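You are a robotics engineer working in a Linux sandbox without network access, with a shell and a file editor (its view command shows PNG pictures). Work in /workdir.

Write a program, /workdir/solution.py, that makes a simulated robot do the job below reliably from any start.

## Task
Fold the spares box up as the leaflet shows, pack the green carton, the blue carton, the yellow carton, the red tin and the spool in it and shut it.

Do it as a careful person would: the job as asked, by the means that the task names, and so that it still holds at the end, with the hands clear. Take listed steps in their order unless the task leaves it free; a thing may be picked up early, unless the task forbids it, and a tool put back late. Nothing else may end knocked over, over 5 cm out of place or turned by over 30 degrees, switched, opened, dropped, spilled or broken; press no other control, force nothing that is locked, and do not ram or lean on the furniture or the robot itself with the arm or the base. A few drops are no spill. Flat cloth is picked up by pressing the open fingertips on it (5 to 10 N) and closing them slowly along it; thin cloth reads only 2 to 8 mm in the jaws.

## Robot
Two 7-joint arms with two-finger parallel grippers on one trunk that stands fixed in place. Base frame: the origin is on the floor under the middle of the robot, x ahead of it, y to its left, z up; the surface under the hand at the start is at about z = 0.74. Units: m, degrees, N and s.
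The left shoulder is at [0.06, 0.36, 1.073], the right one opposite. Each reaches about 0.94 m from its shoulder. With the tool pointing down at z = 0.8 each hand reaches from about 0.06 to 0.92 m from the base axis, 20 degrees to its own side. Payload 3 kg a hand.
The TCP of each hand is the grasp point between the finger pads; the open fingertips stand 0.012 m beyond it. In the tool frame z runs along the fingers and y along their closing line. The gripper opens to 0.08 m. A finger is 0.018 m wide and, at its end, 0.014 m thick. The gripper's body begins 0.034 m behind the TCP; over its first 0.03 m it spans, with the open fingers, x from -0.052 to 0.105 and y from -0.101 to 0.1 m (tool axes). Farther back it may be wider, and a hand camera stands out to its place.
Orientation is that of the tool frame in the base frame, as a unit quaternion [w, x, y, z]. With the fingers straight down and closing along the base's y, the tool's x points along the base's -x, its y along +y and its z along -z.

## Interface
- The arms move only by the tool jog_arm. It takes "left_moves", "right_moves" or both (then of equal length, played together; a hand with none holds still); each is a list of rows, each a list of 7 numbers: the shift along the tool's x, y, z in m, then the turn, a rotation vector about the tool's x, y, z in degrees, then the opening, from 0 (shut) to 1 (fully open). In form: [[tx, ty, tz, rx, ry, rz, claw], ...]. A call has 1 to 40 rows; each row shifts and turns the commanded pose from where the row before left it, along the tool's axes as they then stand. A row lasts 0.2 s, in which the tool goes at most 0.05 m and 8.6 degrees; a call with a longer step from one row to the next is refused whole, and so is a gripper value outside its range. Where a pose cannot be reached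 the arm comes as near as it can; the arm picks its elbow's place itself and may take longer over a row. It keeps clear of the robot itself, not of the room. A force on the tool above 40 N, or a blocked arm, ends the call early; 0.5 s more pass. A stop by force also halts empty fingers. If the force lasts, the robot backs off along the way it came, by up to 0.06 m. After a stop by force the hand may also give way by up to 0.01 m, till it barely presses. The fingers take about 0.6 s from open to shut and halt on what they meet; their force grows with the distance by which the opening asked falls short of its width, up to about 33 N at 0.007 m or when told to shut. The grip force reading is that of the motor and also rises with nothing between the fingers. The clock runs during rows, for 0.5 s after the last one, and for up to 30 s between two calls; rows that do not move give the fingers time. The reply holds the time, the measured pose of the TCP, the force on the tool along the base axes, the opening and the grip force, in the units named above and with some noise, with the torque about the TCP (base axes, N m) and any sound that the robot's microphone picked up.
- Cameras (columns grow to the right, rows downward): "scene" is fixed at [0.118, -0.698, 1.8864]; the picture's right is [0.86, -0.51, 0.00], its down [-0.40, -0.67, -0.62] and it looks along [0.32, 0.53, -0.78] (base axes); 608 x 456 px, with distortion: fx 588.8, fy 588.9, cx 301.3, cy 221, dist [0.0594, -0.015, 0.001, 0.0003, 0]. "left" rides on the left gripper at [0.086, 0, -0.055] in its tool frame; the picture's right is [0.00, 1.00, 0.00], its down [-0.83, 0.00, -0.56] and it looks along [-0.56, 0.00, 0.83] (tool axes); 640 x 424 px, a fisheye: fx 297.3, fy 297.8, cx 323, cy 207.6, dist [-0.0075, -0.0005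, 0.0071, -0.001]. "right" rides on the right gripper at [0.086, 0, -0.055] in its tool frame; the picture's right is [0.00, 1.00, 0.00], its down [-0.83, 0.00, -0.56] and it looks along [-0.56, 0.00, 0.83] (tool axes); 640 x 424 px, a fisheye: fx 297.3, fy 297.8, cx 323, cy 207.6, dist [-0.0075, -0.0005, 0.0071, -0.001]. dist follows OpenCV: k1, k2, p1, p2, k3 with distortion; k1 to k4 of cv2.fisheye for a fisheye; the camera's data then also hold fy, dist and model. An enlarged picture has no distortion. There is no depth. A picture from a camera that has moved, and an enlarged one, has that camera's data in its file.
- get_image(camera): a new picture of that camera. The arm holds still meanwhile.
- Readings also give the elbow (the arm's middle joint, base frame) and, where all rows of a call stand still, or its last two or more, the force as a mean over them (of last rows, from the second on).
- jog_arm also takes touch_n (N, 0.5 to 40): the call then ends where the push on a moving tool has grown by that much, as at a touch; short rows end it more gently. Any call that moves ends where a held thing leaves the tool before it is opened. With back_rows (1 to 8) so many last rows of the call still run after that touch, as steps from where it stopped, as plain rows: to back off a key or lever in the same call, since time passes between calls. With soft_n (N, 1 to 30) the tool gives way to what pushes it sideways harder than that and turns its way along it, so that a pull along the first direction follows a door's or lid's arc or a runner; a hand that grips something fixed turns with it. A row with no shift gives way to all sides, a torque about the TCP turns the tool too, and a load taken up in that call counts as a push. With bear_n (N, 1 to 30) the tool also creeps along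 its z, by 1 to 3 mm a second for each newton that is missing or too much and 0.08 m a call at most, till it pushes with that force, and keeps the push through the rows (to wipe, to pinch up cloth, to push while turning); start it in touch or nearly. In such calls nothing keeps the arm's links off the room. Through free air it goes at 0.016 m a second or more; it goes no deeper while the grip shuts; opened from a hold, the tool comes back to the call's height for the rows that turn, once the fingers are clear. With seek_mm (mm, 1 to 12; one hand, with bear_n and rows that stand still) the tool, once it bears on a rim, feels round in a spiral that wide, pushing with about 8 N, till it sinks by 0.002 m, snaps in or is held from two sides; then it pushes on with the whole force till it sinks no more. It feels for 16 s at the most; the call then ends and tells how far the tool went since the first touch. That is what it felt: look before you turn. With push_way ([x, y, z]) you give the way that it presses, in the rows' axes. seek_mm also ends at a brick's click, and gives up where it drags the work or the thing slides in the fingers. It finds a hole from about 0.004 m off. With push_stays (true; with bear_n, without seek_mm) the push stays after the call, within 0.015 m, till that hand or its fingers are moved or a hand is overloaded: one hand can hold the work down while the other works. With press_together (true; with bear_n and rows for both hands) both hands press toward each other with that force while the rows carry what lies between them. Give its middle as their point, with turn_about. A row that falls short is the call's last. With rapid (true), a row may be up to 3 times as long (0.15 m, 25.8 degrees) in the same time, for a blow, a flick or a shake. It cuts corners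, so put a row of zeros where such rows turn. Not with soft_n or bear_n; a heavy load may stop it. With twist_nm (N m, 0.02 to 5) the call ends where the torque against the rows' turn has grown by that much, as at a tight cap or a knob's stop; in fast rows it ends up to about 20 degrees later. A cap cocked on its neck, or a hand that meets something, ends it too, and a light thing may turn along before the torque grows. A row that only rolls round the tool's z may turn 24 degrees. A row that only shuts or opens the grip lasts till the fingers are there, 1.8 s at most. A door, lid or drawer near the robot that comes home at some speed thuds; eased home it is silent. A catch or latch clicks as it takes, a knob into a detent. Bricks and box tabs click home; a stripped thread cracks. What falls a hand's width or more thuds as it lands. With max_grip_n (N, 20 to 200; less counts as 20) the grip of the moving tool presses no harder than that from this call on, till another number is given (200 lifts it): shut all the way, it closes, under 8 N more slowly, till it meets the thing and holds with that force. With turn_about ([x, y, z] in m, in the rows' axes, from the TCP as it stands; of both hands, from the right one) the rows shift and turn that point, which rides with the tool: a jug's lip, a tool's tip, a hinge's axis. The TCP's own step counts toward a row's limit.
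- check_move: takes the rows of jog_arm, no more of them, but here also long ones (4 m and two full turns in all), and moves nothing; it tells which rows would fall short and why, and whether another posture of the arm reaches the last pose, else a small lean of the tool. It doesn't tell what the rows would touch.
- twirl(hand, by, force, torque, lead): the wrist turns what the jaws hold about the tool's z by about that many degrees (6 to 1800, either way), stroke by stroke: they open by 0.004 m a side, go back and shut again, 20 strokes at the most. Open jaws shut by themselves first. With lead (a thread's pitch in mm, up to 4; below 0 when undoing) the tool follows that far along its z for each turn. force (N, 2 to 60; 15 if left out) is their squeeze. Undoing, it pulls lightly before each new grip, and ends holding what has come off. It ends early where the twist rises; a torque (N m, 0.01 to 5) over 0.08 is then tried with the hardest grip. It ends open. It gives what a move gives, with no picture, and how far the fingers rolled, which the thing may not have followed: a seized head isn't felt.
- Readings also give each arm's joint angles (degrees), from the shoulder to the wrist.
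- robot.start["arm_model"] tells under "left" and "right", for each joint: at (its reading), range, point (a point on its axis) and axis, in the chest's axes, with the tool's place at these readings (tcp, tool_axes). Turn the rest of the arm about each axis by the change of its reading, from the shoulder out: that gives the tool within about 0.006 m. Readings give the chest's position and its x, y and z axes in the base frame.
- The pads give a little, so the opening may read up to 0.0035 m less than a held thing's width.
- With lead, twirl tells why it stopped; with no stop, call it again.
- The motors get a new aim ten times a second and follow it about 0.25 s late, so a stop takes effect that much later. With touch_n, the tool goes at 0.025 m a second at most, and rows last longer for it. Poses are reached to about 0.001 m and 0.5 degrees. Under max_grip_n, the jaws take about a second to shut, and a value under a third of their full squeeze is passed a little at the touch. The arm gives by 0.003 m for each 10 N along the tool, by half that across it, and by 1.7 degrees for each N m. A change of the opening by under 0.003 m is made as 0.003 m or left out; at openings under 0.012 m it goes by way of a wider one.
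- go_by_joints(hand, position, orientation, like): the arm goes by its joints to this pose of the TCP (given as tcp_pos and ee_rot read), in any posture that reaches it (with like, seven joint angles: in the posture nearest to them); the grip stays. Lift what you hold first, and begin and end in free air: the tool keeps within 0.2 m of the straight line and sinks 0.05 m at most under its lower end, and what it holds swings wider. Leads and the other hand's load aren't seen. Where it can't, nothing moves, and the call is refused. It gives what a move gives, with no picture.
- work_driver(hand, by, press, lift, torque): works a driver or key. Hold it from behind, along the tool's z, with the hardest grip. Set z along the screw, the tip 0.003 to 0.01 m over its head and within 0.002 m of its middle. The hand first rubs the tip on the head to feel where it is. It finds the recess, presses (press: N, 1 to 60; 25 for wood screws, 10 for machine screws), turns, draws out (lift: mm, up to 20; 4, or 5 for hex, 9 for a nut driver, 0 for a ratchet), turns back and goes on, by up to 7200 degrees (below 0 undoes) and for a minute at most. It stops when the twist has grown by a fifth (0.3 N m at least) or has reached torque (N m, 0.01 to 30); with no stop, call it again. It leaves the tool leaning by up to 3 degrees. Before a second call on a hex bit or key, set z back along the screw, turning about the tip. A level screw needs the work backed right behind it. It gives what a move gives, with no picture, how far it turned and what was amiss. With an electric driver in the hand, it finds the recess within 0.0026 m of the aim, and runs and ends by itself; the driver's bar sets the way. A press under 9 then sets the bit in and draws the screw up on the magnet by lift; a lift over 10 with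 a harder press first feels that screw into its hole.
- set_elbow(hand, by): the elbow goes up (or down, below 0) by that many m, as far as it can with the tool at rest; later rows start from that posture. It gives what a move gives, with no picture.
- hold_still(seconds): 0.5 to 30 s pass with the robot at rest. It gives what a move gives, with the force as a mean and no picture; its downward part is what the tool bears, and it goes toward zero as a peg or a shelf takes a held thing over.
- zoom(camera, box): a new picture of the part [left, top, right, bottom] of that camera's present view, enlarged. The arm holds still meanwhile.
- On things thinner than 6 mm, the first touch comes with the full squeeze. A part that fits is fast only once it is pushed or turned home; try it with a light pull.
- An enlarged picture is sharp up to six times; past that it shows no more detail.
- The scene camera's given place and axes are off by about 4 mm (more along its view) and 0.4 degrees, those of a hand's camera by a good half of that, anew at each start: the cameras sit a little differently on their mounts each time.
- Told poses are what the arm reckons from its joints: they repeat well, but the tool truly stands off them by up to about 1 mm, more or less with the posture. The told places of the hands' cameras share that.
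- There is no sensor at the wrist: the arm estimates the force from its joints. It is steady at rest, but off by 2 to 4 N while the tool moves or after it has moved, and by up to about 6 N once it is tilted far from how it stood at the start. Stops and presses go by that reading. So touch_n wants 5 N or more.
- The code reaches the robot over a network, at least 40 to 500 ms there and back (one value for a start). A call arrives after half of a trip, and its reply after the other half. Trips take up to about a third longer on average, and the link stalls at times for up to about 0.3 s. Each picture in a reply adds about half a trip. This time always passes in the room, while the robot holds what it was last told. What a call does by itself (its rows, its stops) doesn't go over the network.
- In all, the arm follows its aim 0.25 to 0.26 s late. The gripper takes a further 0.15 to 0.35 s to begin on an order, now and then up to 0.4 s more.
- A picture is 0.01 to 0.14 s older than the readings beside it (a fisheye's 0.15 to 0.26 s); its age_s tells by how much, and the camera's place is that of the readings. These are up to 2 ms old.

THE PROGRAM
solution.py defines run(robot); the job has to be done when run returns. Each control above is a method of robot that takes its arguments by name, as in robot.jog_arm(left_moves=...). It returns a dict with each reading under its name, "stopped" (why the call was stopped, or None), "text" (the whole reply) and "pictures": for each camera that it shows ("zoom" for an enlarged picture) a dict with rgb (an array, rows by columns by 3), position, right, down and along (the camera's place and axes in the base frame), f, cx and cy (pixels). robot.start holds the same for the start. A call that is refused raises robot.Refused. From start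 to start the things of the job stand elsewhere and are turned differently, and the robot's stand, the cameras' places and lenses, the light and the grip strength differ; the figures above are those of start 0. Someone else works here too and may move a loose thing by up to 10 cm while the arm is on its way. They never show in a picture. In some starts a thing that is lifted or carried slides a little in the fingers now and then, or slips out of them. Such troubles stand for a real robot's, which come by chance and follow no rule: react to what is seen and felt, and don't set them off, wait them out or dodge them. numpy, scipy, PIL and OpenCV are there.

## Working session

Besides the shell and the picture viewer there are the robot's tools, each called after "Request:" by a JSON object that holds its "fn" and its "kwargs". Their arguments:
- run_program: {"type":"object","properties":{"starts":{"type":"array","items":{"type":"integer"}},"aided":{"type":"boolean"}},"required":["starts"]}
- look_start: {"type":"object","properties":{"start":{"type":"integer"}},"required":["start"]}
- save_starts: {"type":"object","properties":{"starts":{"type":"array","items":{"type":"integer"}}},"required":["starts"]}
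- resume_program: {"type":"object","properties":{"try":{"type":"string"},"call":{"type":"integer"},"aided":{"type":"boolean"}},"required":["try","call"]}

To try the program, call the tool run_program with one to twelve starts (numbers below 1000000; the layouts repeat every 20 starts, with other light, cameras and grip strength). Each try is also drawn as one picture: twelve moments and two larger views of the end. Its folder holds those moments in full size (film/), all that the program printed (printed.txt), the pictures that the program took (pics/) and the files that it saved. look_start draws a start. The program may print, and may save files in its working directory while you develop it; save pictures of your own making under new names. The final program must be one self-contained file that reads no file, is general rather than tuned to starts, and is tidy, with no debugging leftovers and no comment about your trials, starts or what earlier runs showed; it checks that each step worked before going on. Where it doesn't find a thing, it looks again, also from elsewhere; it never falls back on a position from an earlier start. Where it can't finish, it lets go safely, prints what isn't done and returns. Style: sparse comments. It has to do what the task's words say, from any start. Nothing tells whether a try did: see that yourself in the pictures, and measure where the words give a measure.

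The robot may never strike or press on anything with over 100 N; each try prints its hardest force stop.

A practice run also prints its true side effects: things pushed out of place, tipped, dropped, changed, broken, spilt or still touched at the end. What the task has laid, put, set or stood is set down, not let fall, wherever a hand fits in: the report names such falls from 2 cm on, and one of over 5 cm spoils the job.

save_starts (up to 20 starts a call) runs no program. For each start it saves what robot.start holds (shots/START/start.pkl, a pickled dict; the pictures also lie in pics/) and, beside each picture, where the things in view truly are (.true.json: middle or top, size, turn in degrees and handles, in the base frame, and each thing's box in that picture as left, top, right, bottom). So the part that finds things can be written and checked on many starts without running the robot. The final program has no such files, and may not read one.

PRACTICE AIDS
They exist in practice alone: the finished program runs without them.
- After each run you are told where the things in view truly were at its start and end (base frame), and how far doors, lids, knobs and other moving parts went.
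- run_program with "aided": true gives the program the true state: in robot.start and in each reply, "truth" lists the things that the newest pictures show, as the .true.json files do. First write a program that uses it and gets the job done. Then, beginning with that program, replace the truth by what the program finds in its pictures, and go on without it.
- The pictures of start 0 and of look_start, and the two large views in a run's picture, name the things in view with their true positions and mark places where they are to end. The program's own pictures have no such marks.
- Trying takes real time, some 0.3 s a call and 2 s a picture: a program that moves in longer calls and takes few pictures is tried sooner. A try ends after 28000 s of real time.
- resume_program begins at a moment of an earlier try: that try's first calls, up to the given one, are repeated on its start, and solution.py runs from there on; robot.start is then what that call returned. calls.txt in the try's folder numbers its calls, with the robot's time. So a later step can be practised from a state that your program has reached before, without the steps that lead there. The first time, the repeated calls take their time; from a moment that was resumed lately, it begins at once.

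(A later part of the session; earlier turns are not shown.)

```bash
cd /workdir && ls && cat lib2.py
```

```text
exp_a.py
exp_b.py
exp_c.py
exp_close1.py
exp_close2.py
exp_d.py
exp_d_roll.py
exp_e.py
exp_f.py
exp_g.py
exp_h.py
exp_raise.py
exp_raise2.py
exp_wf.py
kin.py
lib0.py
lib1.py
lib2.py
pics
runs
shots
solution.py
start0
tmp
import numpy as np, cv2, pickle
from scipy.spatial.transform import Rotation as Rot

def save(name, pic):
    cv2.imwrite(name + '.png', cv2.cvtColor(pic['rgb'], cv2.COLOR_RGB2BGR))
def q2R(q):
    return Rot.from_quat([q[1], q[2], q[3], q[0]]).as_matrix()
DOWN = np.array([[-1., 0, 0], [0, 1, 0], [0, 0, -1]])
def Rx(a): return Rot.from_euler('x', a, degrees=True).as_matrix()
def Ry(a): return Rot.from_euler('y', a, degrees=True).as_matrix()
def Rz(a): return Rot.from_euler('z', a, degrees=True).as_matrix()
def V(*a): return np.array(a, float)

def project(pic, P):
    d = np.asarray(P, float) - pic['position']
    x, y, z = d @ np.array(pic['right']), d @ np.array(pic['down']), d @ np.array(pic['along'])
    f, fy = pic['f'], pic.get('fy', pic['f'])
    k = pic.get('dist')
    if pic.get('model') == 'fisheye':
        r = np.hypot(x, y) + 1e-12
        t = np.arctan2(r, z)
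        t2 = t * t
        s = t * (1 + t2 * (k[0] + t2 * (k[1] + t2 * (k[2] + t2 * k[3])))) / r
        a, b = x * s, y * s
    else:
        z = np.maximum(z, 1e-3)
        a, b = x / z, y / z
        if k is not None:
            r2 = a * a + b * b
            s = 1 + r2 * (k[0] + r2 * (k[1] + r2 * k[4]))
            a, b = (a * s + 2 * k[2] * a * b + k[3] * (r2 + 2 * a * a),
                    b * s + k[2] * (r2 + 2 * b * b) + 2 * k[3] * a * b)
    return np.stack([pic['cx'] + f * a, pic['cy'] + fy * b], -1)

SHORT = {'right side': 'Rs', 'left side': 'Ls', 'right front ear': 'Rfe', 'left front ear': 'Lfe', 'right back ear': 'Rbe', 'left back ear': 'Lbe',
         'front wall': 'fw', 'wall top': 'wt', 'inner wall': 'iw', 'back wall': 'bw', 'lid': 'lid', 'right lid wing': 'Rw', 'left lid wing': 'Lw', 'lid flap': 'fl'}

SHOW = set(SHORT.values())
class Rig:
    def __init__(self, robot):
        self.robot = robot
        self.n = 0; self.lax = False
        self.take(robot.start)
        self.cmd = {h: (self.pos(h), self.rot(h)) for h in ('left', 'right')}
        self.claw = {h: min(1, self.r[h + '_finger_gap'] / 0.08) for h in self.cmd}
        self.c, self.B = V(0, 0, 0), np.eye(3)

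    def take(self, r):
        self.r = r
        if 'truth' in r:
            self.T = {t['name']: t for t in r['truth']}
    def pos(self, h): return np.array(self.r[h + '_tcp_pos'])
    def rot(self, h): return q2R(self.r[h + '_ee_rot'])
    def force(self, h): return np.array(self.r.get(h + '_mean force', self.r[h + '_contact_force']))
    def W(self, p): return self.c + self.B @ (np.asarray(p, float) / 1000)
    def L(self, p): return self.B.T @ (p - self.c) * 1000

    def rows(self, h, path, step, astep):
        p, R = self.cmd[h]
        rows = []
        for q, Q, *claw in path:
            if claw: self.claw[h] = claw[0]
            rv = Rot.from_matrix(R.T @ Q).as_rotvec()
            n = int(max(1, np.ceil(np.linalg.norm(q - p) / step), np.ceil(np.degrees(np.linalg.norm(rv)) / astep)))
            for i in range(n):
                rows.append([*(R.T @ (q - p) / n), *(np.degrees(rv) / n), self.claw[h]])
                R = R @ Rot.from_rotvec(rv / n).as_matrix()
            p = q
        self.cmd[h] = (p, R)
        return rows

    def go(self, step=0.04, astep=8, wait=0, left=None, right=None, **kw):
        rows = {h: self.rows(h, p, step, astep) for h, p in (('left', left), ('right', right)) if p is not None}
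        n = max(len(x) for x in rows.values()) + wait
        for h in rows:
            rows[h] += [[0] * 6 + [self.claw[h]]] * (n - len(rows[h]))
        for i in range(0, n, 40):
            self.take(self.robot.jog_arm(**{h + '_moves': [list(map(float, x)) for x in rows[h][i:i + 40]] for h in rows}, **kw))
            self.n += 1
            if 'out of reach' in self.r['text']:
                raise RuntimeError([l for l in self.r['text'].split('\n') if 'reach' in l or 'joint angles' in l])
            if self.r['stopped']:
                if 'touch_n' not in kw and not self.lax:
                    self.say('STOPPED', 'left', 'right'); self.shot('stop'); raise RuntimeError('stop')
                break
        if self.r['stopped'] or 'bear_n' in kw or 'soft_n' in kw:
            for h in (self.cmd if self.r['stopped'] else rows):
                self.cmd[h] = (self.pos(h), self.rot(h))
        return self.r['stopped']

    def say(self, tag, *hands):
        s = f"{tag} t={self.r['t']:.0f}"
        for h in hands:
            s += f" | {h[0]} {np.round(self.L(self.pos(h)), 1).tolist()} e{np.round(self.B.T @ (self.pos(h) - self.cmd[h][0]) * 1000, 1).tolist()} F{np.round(self.B.T @ self.force(h), 1).tolist()}"
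        if hasattr(self, 'T'):
            s += ' | ' + ' '.join(f"{SHORT[n[11:]]}={t['now']:.0f}" for n, t in self.T.items() if 'now' in t and abs(t['now']) > 0.5 and SHORT[n[11:]] in SHOW)
            b = self.T.get('spares box')
            if b: s += f" box{np.round(self.L(np.array(b['centre']))).astype(int).tolist()} y{b['yaw']:.0f} t{b['tilt']}"
        if self.r['stopped']: s += ' STOP ' + str(self.r['stopped'])[:(60 if 'as was asked' in self.r['stopped'] else 300)]
        for l in self.r['text'].split('\n'):
            if not l.startswith(('t:', 'left_', 'right_', 'chest', 'left joints', 'right joints', 'stopped in', 'stops so far')) and 'times; it has' not in l: s += ' // ' + l[:260]
        print(s)

    def shot(self, name, cam='scene', at=(0, 0, 20), size=0.2):
        pic = self.robot.start['pictures']['scene'] if cam == 'scene' and 'scene' in self.robot.start['pictures'] else None
        if pic is None:
            r = self.robot.get_image(camera=cam); pic = r['pictures'][cam]
            if cam != 'scene':
                save(name, pic); self.T = {t['name']: t for t in r.get('truth', [])}; return
            self.robot.start['pictures']['scene'] = pic
        u, v = project(pic, self.W(at)); s = size * pic['f'] / np.linalg.norm(self.W(at) - pic['position'])
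        r = self.robot.zoom(camera=cam, box=[int(max(0, u - s)), int(max(0, v - s * .75)), int(min(607, u + s)), int(min(455, v + s * .75))])
        save(name, r['pictures']['zoom'])
        self.T = {t['name']: t for t in r.get('truth', [])}

    def frame_from_truth(self):
        b = self.T['spares box']
        self.c, self.B = V(b['centre'][0], b['centre'][1], 0.74), Rz(b['yaw'])

    def tool(self, cam_dir, lean_dir=0, lean=0):
        """tool pointing down, its +x (camera) toward box heading cam_dir, top leaning toward heading lean_dir"""
        return self.B @ Rz(lean_dir) @ Ry(lean) @ Rz(cam_dir - lean_dir + 180) @ DOWN

    def tip(self, p, R, off=(0, 0, 12)):
        return self.W(p) - R @ (np.array(off, float) / 1000), R

    def press(self, h, n, rows=5):
        p, R = self.cmd[h]
        self.take(self.robot.jog_arm(**{h + '_moves': [[0] * 6 + [self.claw[h]]] * rows}, bear_n=n, push_stays=True, push_way=list(R.T @ V(0, 0, -1))))
        self.cmd[h] = (self.pos(h), R)

    def unpress(self, h, up=0.03):
        p, R = self.cmd[h]
        self.go(**{h: [(p + V(0, 0, up), R)]}, step=0.01, wait=1)
        self.cmd[h] = (self.pos(h), R)

class Flap:
    """a panel lying flat, hinge hx from the centre on heading s, L long"""
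    def __init__(self, g, h, s, hx, L, y=0):
        self.g, self.h, self.s, self.hx, self.L, self.y, self.dz, self.dx = g, h, s, hx, L, y, 0, 0
    def at(self, x, z, lean=0):
        return self.g.tip(Rz(self.s) @ V(x + self.dx, self.y, z + self.dz), self.g.tool(self.s, self.s, lean), (-9, 0, 12))
    def go(self, pts, **kw): return self.g.go(**{self.h: [self.at(*p) for p in pts]}, **kw)
    def out(self): return self.g.B @ Rz(self.s)[:, 0]
    def table(self):
        e = self.hx + self.L
        self.go([(e + 8, -4)], step=0.0008, touch_n=4)
        self.dz = self.g.L(self.g.pos(self.h))[2] - 12
    def preload(self, z, want):
        g = self.g; e = self.hx + self.L
        self.go([(e + 4, z)], step=0.003, wait=2)
        f0 = g.force(self.h) @ self.out(); x = e - 4
        for i in range(6):
            self.go([(x, z)], step=0.002, wait=3)
            f = g.force(self.h) @ self.out() - f0
            if f > want - 1.5: break
            x -= min(3, (want - f) / 1.6)
        print('  preload', i, round(x - e, 1), round(f, 1))
        return x - e, f
    def first(self, top=32):
        k, f = self.preload(0.3, 12)
        self.go([(self.hx + k - 5 * t + self.L * np.cos(t), 0.3 + self.L * np.sin(t)) for t in np.radians(np.linspace(0, top, 5)[1:])]); self.g.say('p1', self.h)
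        self.dx += k + f / 1.6
        e = self.hx + self.L
        self.go([(e + 6, self.L * 0.4), (e + 6, 2)]); self.g.say('rest')
    def arc(self, a, k0, lean_end):
        t = np.radians(a); L = self.L
        lean = np.interp(a, [45, 110], [0, lean_end])
        d = np.interp(a, [10, 80], [6, 9]); k = np.interp(a, [30, 80], [k0, 1])
        if a < 90 - lean:
            x = L * np.cos(t) + 1.5 * np.sin(t) - d * np.sin(np.radians(lean))
            z = L * np.sin(t) - 1.5 * np.cos(t) - d * np.cos(np.radians(lean))
        else:
            r = L - 9 + np.interp(a, [120, 170], [0, 3]); up = 1.5 + 18 * np.sin(np.radians(max(0, a + lean - 180)))
            x = r * np.cos(t) + up * np.sin(t); z = r * np.sin(t) - up * np.cos(t)
        return self.hx + x - k, 1.5 + z, lean

def hold(g, H, s, x, lean, n=22, claw=1, y=0, z=0):
    R = g.tool(s, s, lean); p = Rz(s) @ V(x, y, z)
    g.go(**{H: [(*g.tip(p + V(0, 0, 70), R, (9, 0, 12)), claw), g.tip(p + V(0, 0, 7), R, (9, 0, 12))]})
    g.go(**{H: [g.tip(p + V(0, 0, 2), R, (9, 0, 12))]}, step=0.0008)
    g.press(H, n); g.say('hold', H)
    if g.force(H)[2] < n - 6: raise RuntimeError('no hold')

def ear(g, P, sx, sy, final, r=40, gap=44, z=8):
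    def at(x, y, a, lean, z=z):
        hd = np.degrees(np.arctan2(sy * np.sin(np.radians(a)), sx * np.cos(np.radians(a))))
        return g.tip((sx * x, sy * y, z), g.tool(hd, hd, lean), (-9, 0, 12))
    def arc(a, out=0, z=z):
        t = np.radians(a); c, s = np.cos(t), np.sin(t)
        if a <= 90:
            q = r - gap / 2 - 6.75; k = 1.5 + out
            return at(91.5 - q * s + k * c, 65.7 + q * c + k * s, a, 14, z)
        q = r - 6.75
        return at(91.5 - q * s + 1.5 * c + gap / 2, 65.7 + q * c + 1.5 * s, 90, 14 - (a - 90) / 8, z)
    g.go(**{P: [(*arc(0, 30, 70), gap / 80), arc(0, 30), arc(0, 12)]})
    for aa in ((0, 10, 20, 30), (40, 50, 60), (70, 80, 90), (100, 115, 130)):
        if g.go(**{P: [arc(a) for a in aa]}, step=0.01): raise RuntimeError('stop')
    end = at(91.5, 30, 90, 8); fin = at(87, 30, 90, 8)
    g.go(**{P: [end]}, step=0.01)
    g.go(**{P: [(*fin, final / 80)]}, wait=2); g.say('pinch %.1f %.1f' % (g.r[P + '_finger_gap'] * 1000, g.r[P + '_grasp_force']), P)
    g.go(**{P: [(*end, gap / 80)]}, wait=1)
    g.go(**{P: [arc(a) for a in (130, 110, 90)] + [arc(90, 12), arc(90, 12, 70)]}, step=0.015); g.say('rest')


def fly(g, h, p, R, claw=None, z=0.88):
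    """up, across with the wrist turning the way its range allows, and down"""
    def split(R):
        ax = np.cross(V(0, 0, -1), R[:, 2]); n = np.linalg.norm(ax)
        tilt = ax / max(n, 1e-9) * np.arctan2(n, -R[2, 2])
        x = Rot.from_rotvec(-tilt).apply(R[:, 0])
        return np.degrees(np.arctan2(x[1], x[0])), tilt
    def wrap(hd, p):
        lo = np.degrees(np.arctan2(p[1] - (0.36 if h == 'left' else -0.36), p[0] - 0.06)) + (-45 if h == 'left' else 45)
        return lo + (hd - lo) % 360
    p0, R0 = g.cmd[h]; (a0, t0), (a1, t1) = split(R0), split(R); a0, a1 = wrap(a0, p0), wrap(a1, p)
    u0, u1 = V(*p0[:2], max(z, p0[2])), V(*p[:2], max(z, p[2]))
    n = int(max(1, abs(a1 - a0) / 30)); path = [(u0, R0)]
    for s in np.linspace(0, 1, n + 1)[1:]:
        path.append((u0 + s * (u1 - u0), Rot.from_rotvec(t0 + s * (t1 - t0)).as_matrix() @ Rz(a0 + s * (a1 - a0) + 180) @ DOWN) + (() if claw is None else (claw,)))
    g.go(**{h: path + [(p, R)]})

def flatten(g, f, zs):
    def at(a):
        t = np.radians(a); r = f.L - 7
        return f.hx + r * np.cos(t) + 1.5 * np.sin(t), 1.5 + r * np.sin(t) - 1.5 * np.cos(t), np.interp(a, [120, 165], [15, 0])
    f.go([at(a) for a in (70, 85, 100, 115, 130, 145, 160, 170)], step=0.008); g.say(170, f.h)
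    x = at(170)[0]
    for z in zs:
        f.go([(x, z, 0)], step=0.001, wait=2); g.say('z%d' % z, f.h)
    f.go([at(a) for a in (160, 140, 120, 100, 80, 65)], step=0.012); g.say('rest')
```

```bash
cd /workdir && for f in exp_a.py exp_c.py exp_d_roll.py exp_e.py; do echo "#### $f"; cat $f; done
```

```text
#### exp_a.py
class Flap:
    """a panel lying flat, hinge hx from the centre on heading s, L long"""
    def __init__(self, g, h, s, hx, L, y=0):
        self.g, self.h, self.s, self.hx, self.L, self.y, self.dz, self.dx = g, h, s, hx, L, y, 0, 0
    def at(self, x, z, lean=0):
        return self.g.tip(Rz(self.s) @ V(x + self.dx, self.y, z + self.dz), self.g.tool(self.s, self.s, lean), (-9, 0, 12))
    def go(self, pts, **kw): return self.g.go(**{self.h: [self.at(*p) for p in pts]}, **kw)
    def out(self): return self.g.B @ Rz(self.s)[:, 0]
    def table(self):
        e = self.hx + self.L
        self.go([(e + 8, -4)], step=0.0008, touch_n=4)
        self.dz = self.g.L(self.g.pos(self.h))[2] - 12
    def preload(self, z, want):
        g = self.g; e = self.hx + self.L
        self.go([(e + 4, z)], step=0.003, wait=2)
        f0 = g.force(self.h) @ self.out(); x = e - 4
        for i in range(6):
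            self.go([(x, z)], step=0.002, wait=3)
            f = g.force(self.h) @ self.out() - f0
            if f > want - 1.5: break
            x -= min(3, (want - f) / 1.6)
        print('  preload', i, round(x - e, 1), round(f, 1))
        return x - e, f
    def first(self, top=32):
        k, f = self.preload(0.3, 9)
        self.go([(self.hx + k + self.L * np.cos(t), 0.3 + self.L * np.sin(t)) for t in np.radians(np.linspace(0, top, 5)[1:])]); self.g.say('p1', self.h)
        self.dx += k + f / 1.6
        e = self.hx + self.L
        self.go([(e + 6, self.L * 0.4), (e + 6, 2)]); self.g.say('rest')
    def arc(self, a, k0, lean_end):
        t = np.radians(a); L = self.L
        lean = np.interp(a, [45, 110], [0, lean_end])
        d = np.interp(a, [10, 80], [6, 9]); k = np.interp(a, [30, 80], [k0, 1])
        if a < 90 - lean:
            x = L * np.cos(t) + 1.5 * np.sin(t) - d * np.sin(np.radians(lean))
            z = L * np.sin(t) - 1.5 * np.cos(t) - d * np.cos(np.radians(lean))
        else:
            r = L - 9 + np.interp(a, [120, 170], [0, 3]); up = 1.5 + 18 * np.sin(np.radians(max(0, a + lean - 180)))
            x = r * np.cos(t) + up * np.sin(t); z = r * np.sin(t) - up * np.cos(t)
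        return self.hx + x - k, 1.5 + z, lean

def hold(g, H, s, x, lean, n=22):
    R = g.tool(s, s, lean); p = Rz(s) @ V(x, 0, 0)
    g.go(**{H: [(*g.tip(p + V(0, 0, 60), R, (9, 0, 12)), 1), g.tip(p + V(0, 0, 6), R, (9, 0, 12))]})
    g.press(H, n)

def side(g, P, H, s):
    f = Flap(g, P, s, 91.5, 41.8)
    g.go(**{P: [(*f.at(141, 60), 1), f.at(141, 5)]})
    hold(g, H, s + 180, 45, 22)
    f.table(); f.first()
    k, _ = f.preload(1, 7); f.dx += k + 4
    f.go([f.arc(a, 4, 20) for a in range(18, 91, 9)], step=0.008); g.say('90', P)
    f.go([f.arc(a, 4, 20) for a in range(99, 136, 9)], step=0.008); g.say('135', P)
    g.unpress(H); R = g.cmd[H][1]
    g.go(**{H: [(g.cmd[H][0] + V(0, 0, 0.04), R), (g.cmd[H][0] + V(0, 0, 0.04) - 0.07 * f.out(), R)]})
    for a in (145, 155, 165, 175):
        f.go([f.arc(a, 4, 20)], step=0.005, wait=2); g.say(a, P)
    g.shot('fold%d' % s, at=(0, 0, 20))
    f.go([f.arc(a, 4, 20) for a in (160, 140, 120, 100, 80)] + [(115, 50, 20)], step=0.015, wait=1); g.say('rest')

def run(robot):
    g = Rig(robot); g.frame_from_truth()
    g.go(left=[(*g.tip((-160, 0, 80), g.tool(180)), 1)], right=[(*g.tip((160, 0, 80), g.tool(0)), 1)])
    g.shot('s0', at=(0, 0, 20))
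    side(g, 'right', 'left', 0)
    g.frame_from_truth()
    side(g, 'left', 'right', 180)
    g.shot('s3', at=(0, 0, 20)); g.say('end')
#### exp_c.py
def run(robot):
    g = Rig(robot); g.frame_from_truth()
    g.unpress('right', 0.08)
    g.go(left=[g.tip((0, -140, 120), g.tool(-90))])
    hold(g, 'left', -90, 140, 10); g.shot('e1'); g.frame_from_truth()
    ear(g, 'right', 1, 1, 20)
    g.go(right=[g.tip((0, 140, 120), g.tool(90))])
    ear(g, 'right', -1, 1, 24)
    g.unpress('left', 0.08)
    g.go(right=[g.tip((0, 140, 120), g.tool(90))])
    g.shot('e2'); g.say('ears'); g.frame_from_truth()
    f = Flap(g, 'left', -90, 69, 93.2)
    g.go(left=[(*f.at(170, 60), 1), f.at(170, 5)])
    hold(g, 'right', 90, 15, 8, 26)
    f.table()
    k, F = f.preload(0.3, 11)
    f.go([(f.hx + k + f.L * np.cos(t), 0.3 + f.L * np.sin(t)) for t in np.radians([6, 12, 18, 24, 30])]); g.say('p1', 'left', 'right'); g.shot('f1')
    f.dx += k + F / 1.6
    f.go([(f.hx + f.L * np.cos(t) + 3, f.L * np.sin(t)) for t in np.radians([20, 10])] + [(170, 2)]); g.say('rest')
    k, _ = f.preload(1, 6); f.dx += k + 4
    for aa in ((9, 18, 27, 36, 45), (54, 63, 72), (81, 90)):
        f.go([(*f.arc(a, 4, 20)[:2], np.interp(a, [20, 70], [0, 25])) for a in aa], step=0.012); g.say(aa[-1], 'left')
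    g.shot('f2')
    f.go([f.arc(a, 4, 20) for a in (75, 60, 45, 30)] + [(170, 70, 0)], step=0.02); g.say('rest')
    g.unpress('right', 0.08); g.shot('f3'); g.say('end')
#### exp_d_roll.py
def run(robot):
    g = Rig(robot); g.frame_from_truth()
    hold(g, 'right', 90, 190, 15)
    G = 44; R = g.tool(0); P = 'left'
    A = lambda y, z: g.tip((0, y - G / 2, z), R)
    u = lambda a: V(-np.cos(np.radians(a)), np.sin(np.radians(a)))
    def roll(al, psi, r=36):
        be = min(max(psi - al - 12, 0.7 * (psi - al)), 90)
        P2 = V(-69, 1.5) + 43 * u(al) + 7 * u(al + be)
        if psi < 109: c = P2 + 40 * u(psi) + 1.5 * u(psi - 90) - (40.5 - r) * u(109) - V(13.5, 0)
        elif psi <= 180: c = P2 + r * u(psi) + 1.5 * u(psi - 90) - V(13.5, 0)
        else: c = P2 + np.interp(psi, [180, 230], [r - 13.5, 28]) * u(psi) + 1.5 * u(psi - 90)
        return A(*c)
    g.go(left=[g.tip((0, -200, 130), g.tool(-90)), (*A(-170, 130), G / 80), A(-170, 50)])
    first = [roll(a, a + 14, 33) for a in range(32, 79, 9)] + [A(-80, 80), A(-68, 76), A(-59, 68), A(-55, 59), A(-54, 48), A(-54, 44)]
    g.go(left=first[:-3], step=0.012); g.say('I', P)
    g.go(left=first[-3:], step=0.006); g.say('II', P)
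    g.go(left=first[-2:4:-1] + [A(-135, 76)], step=0.012); g.say('rest', P)
    for pp in (((47, 86), (55, 100), (62, 114)), ((69, 128), (76, 141)), ((80, 160),), ((82, 180),), ((83, 195),), ((84, 210),), ((85, 225),)):
        g.go(left=[roll(*p) for p in pp], step=0.006); g.say(pp[-1], P)
    g.shot('r1', size=0.15); g.shot('r1h', 'left')
    g.unpress('right', 0.06)
    for gap in (35, 22, 14, 8):
        g.go(left=[(*g.tip((0, -65.5, 22), R), gap / 80)], wait=2); g.say('gap %.1f %.1f' % (g.r[P + '_finger_gap'] * 1000, g.r[P + '_grasp_force']), P)
    g.shot('r2', size=0.15); g.shot('r2h', 'left')
    g.go(left=[(*g.tip((0, -65.5, 22), R), 30 / 80)], wait=3); g.say('open', P)
#### exp_e.py
def run(robot):
    g = Rig(robot); g.frame_from_truth(); P = 'left'
    R = g.tool(-90)
    g.go(left=[(*g.tip((0, -65, 90), R), 1), g.tip((0, -65, 51), R)])
    for z in (46, 44, 42, 40, 38, 36):
        g.go(left=[g.tip((0, -65, z), R)], step=0.0008, wait=2); g.say(z, P)
    print(g.r['text'])
    g.go(left=[g.tip((0, -65, 90), R)]); g.say('up')
    g.go(right=[g.tip((0, 40, 80), g.tool(90))], left=[g.tip((0, -220, 150), R)]); g.shot('r4h', 'right'); g.say('end')
    pic = robot.get_image(camera='right')['pictures']['right']; u, v = project(pic, g.W((50, -62, 10)))
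    save('z', robot.zoom(camera='right', box=[int(u - 60), int(v - 50), int(u + 60), int(v + 30)])['pictures']['zoom'])
```

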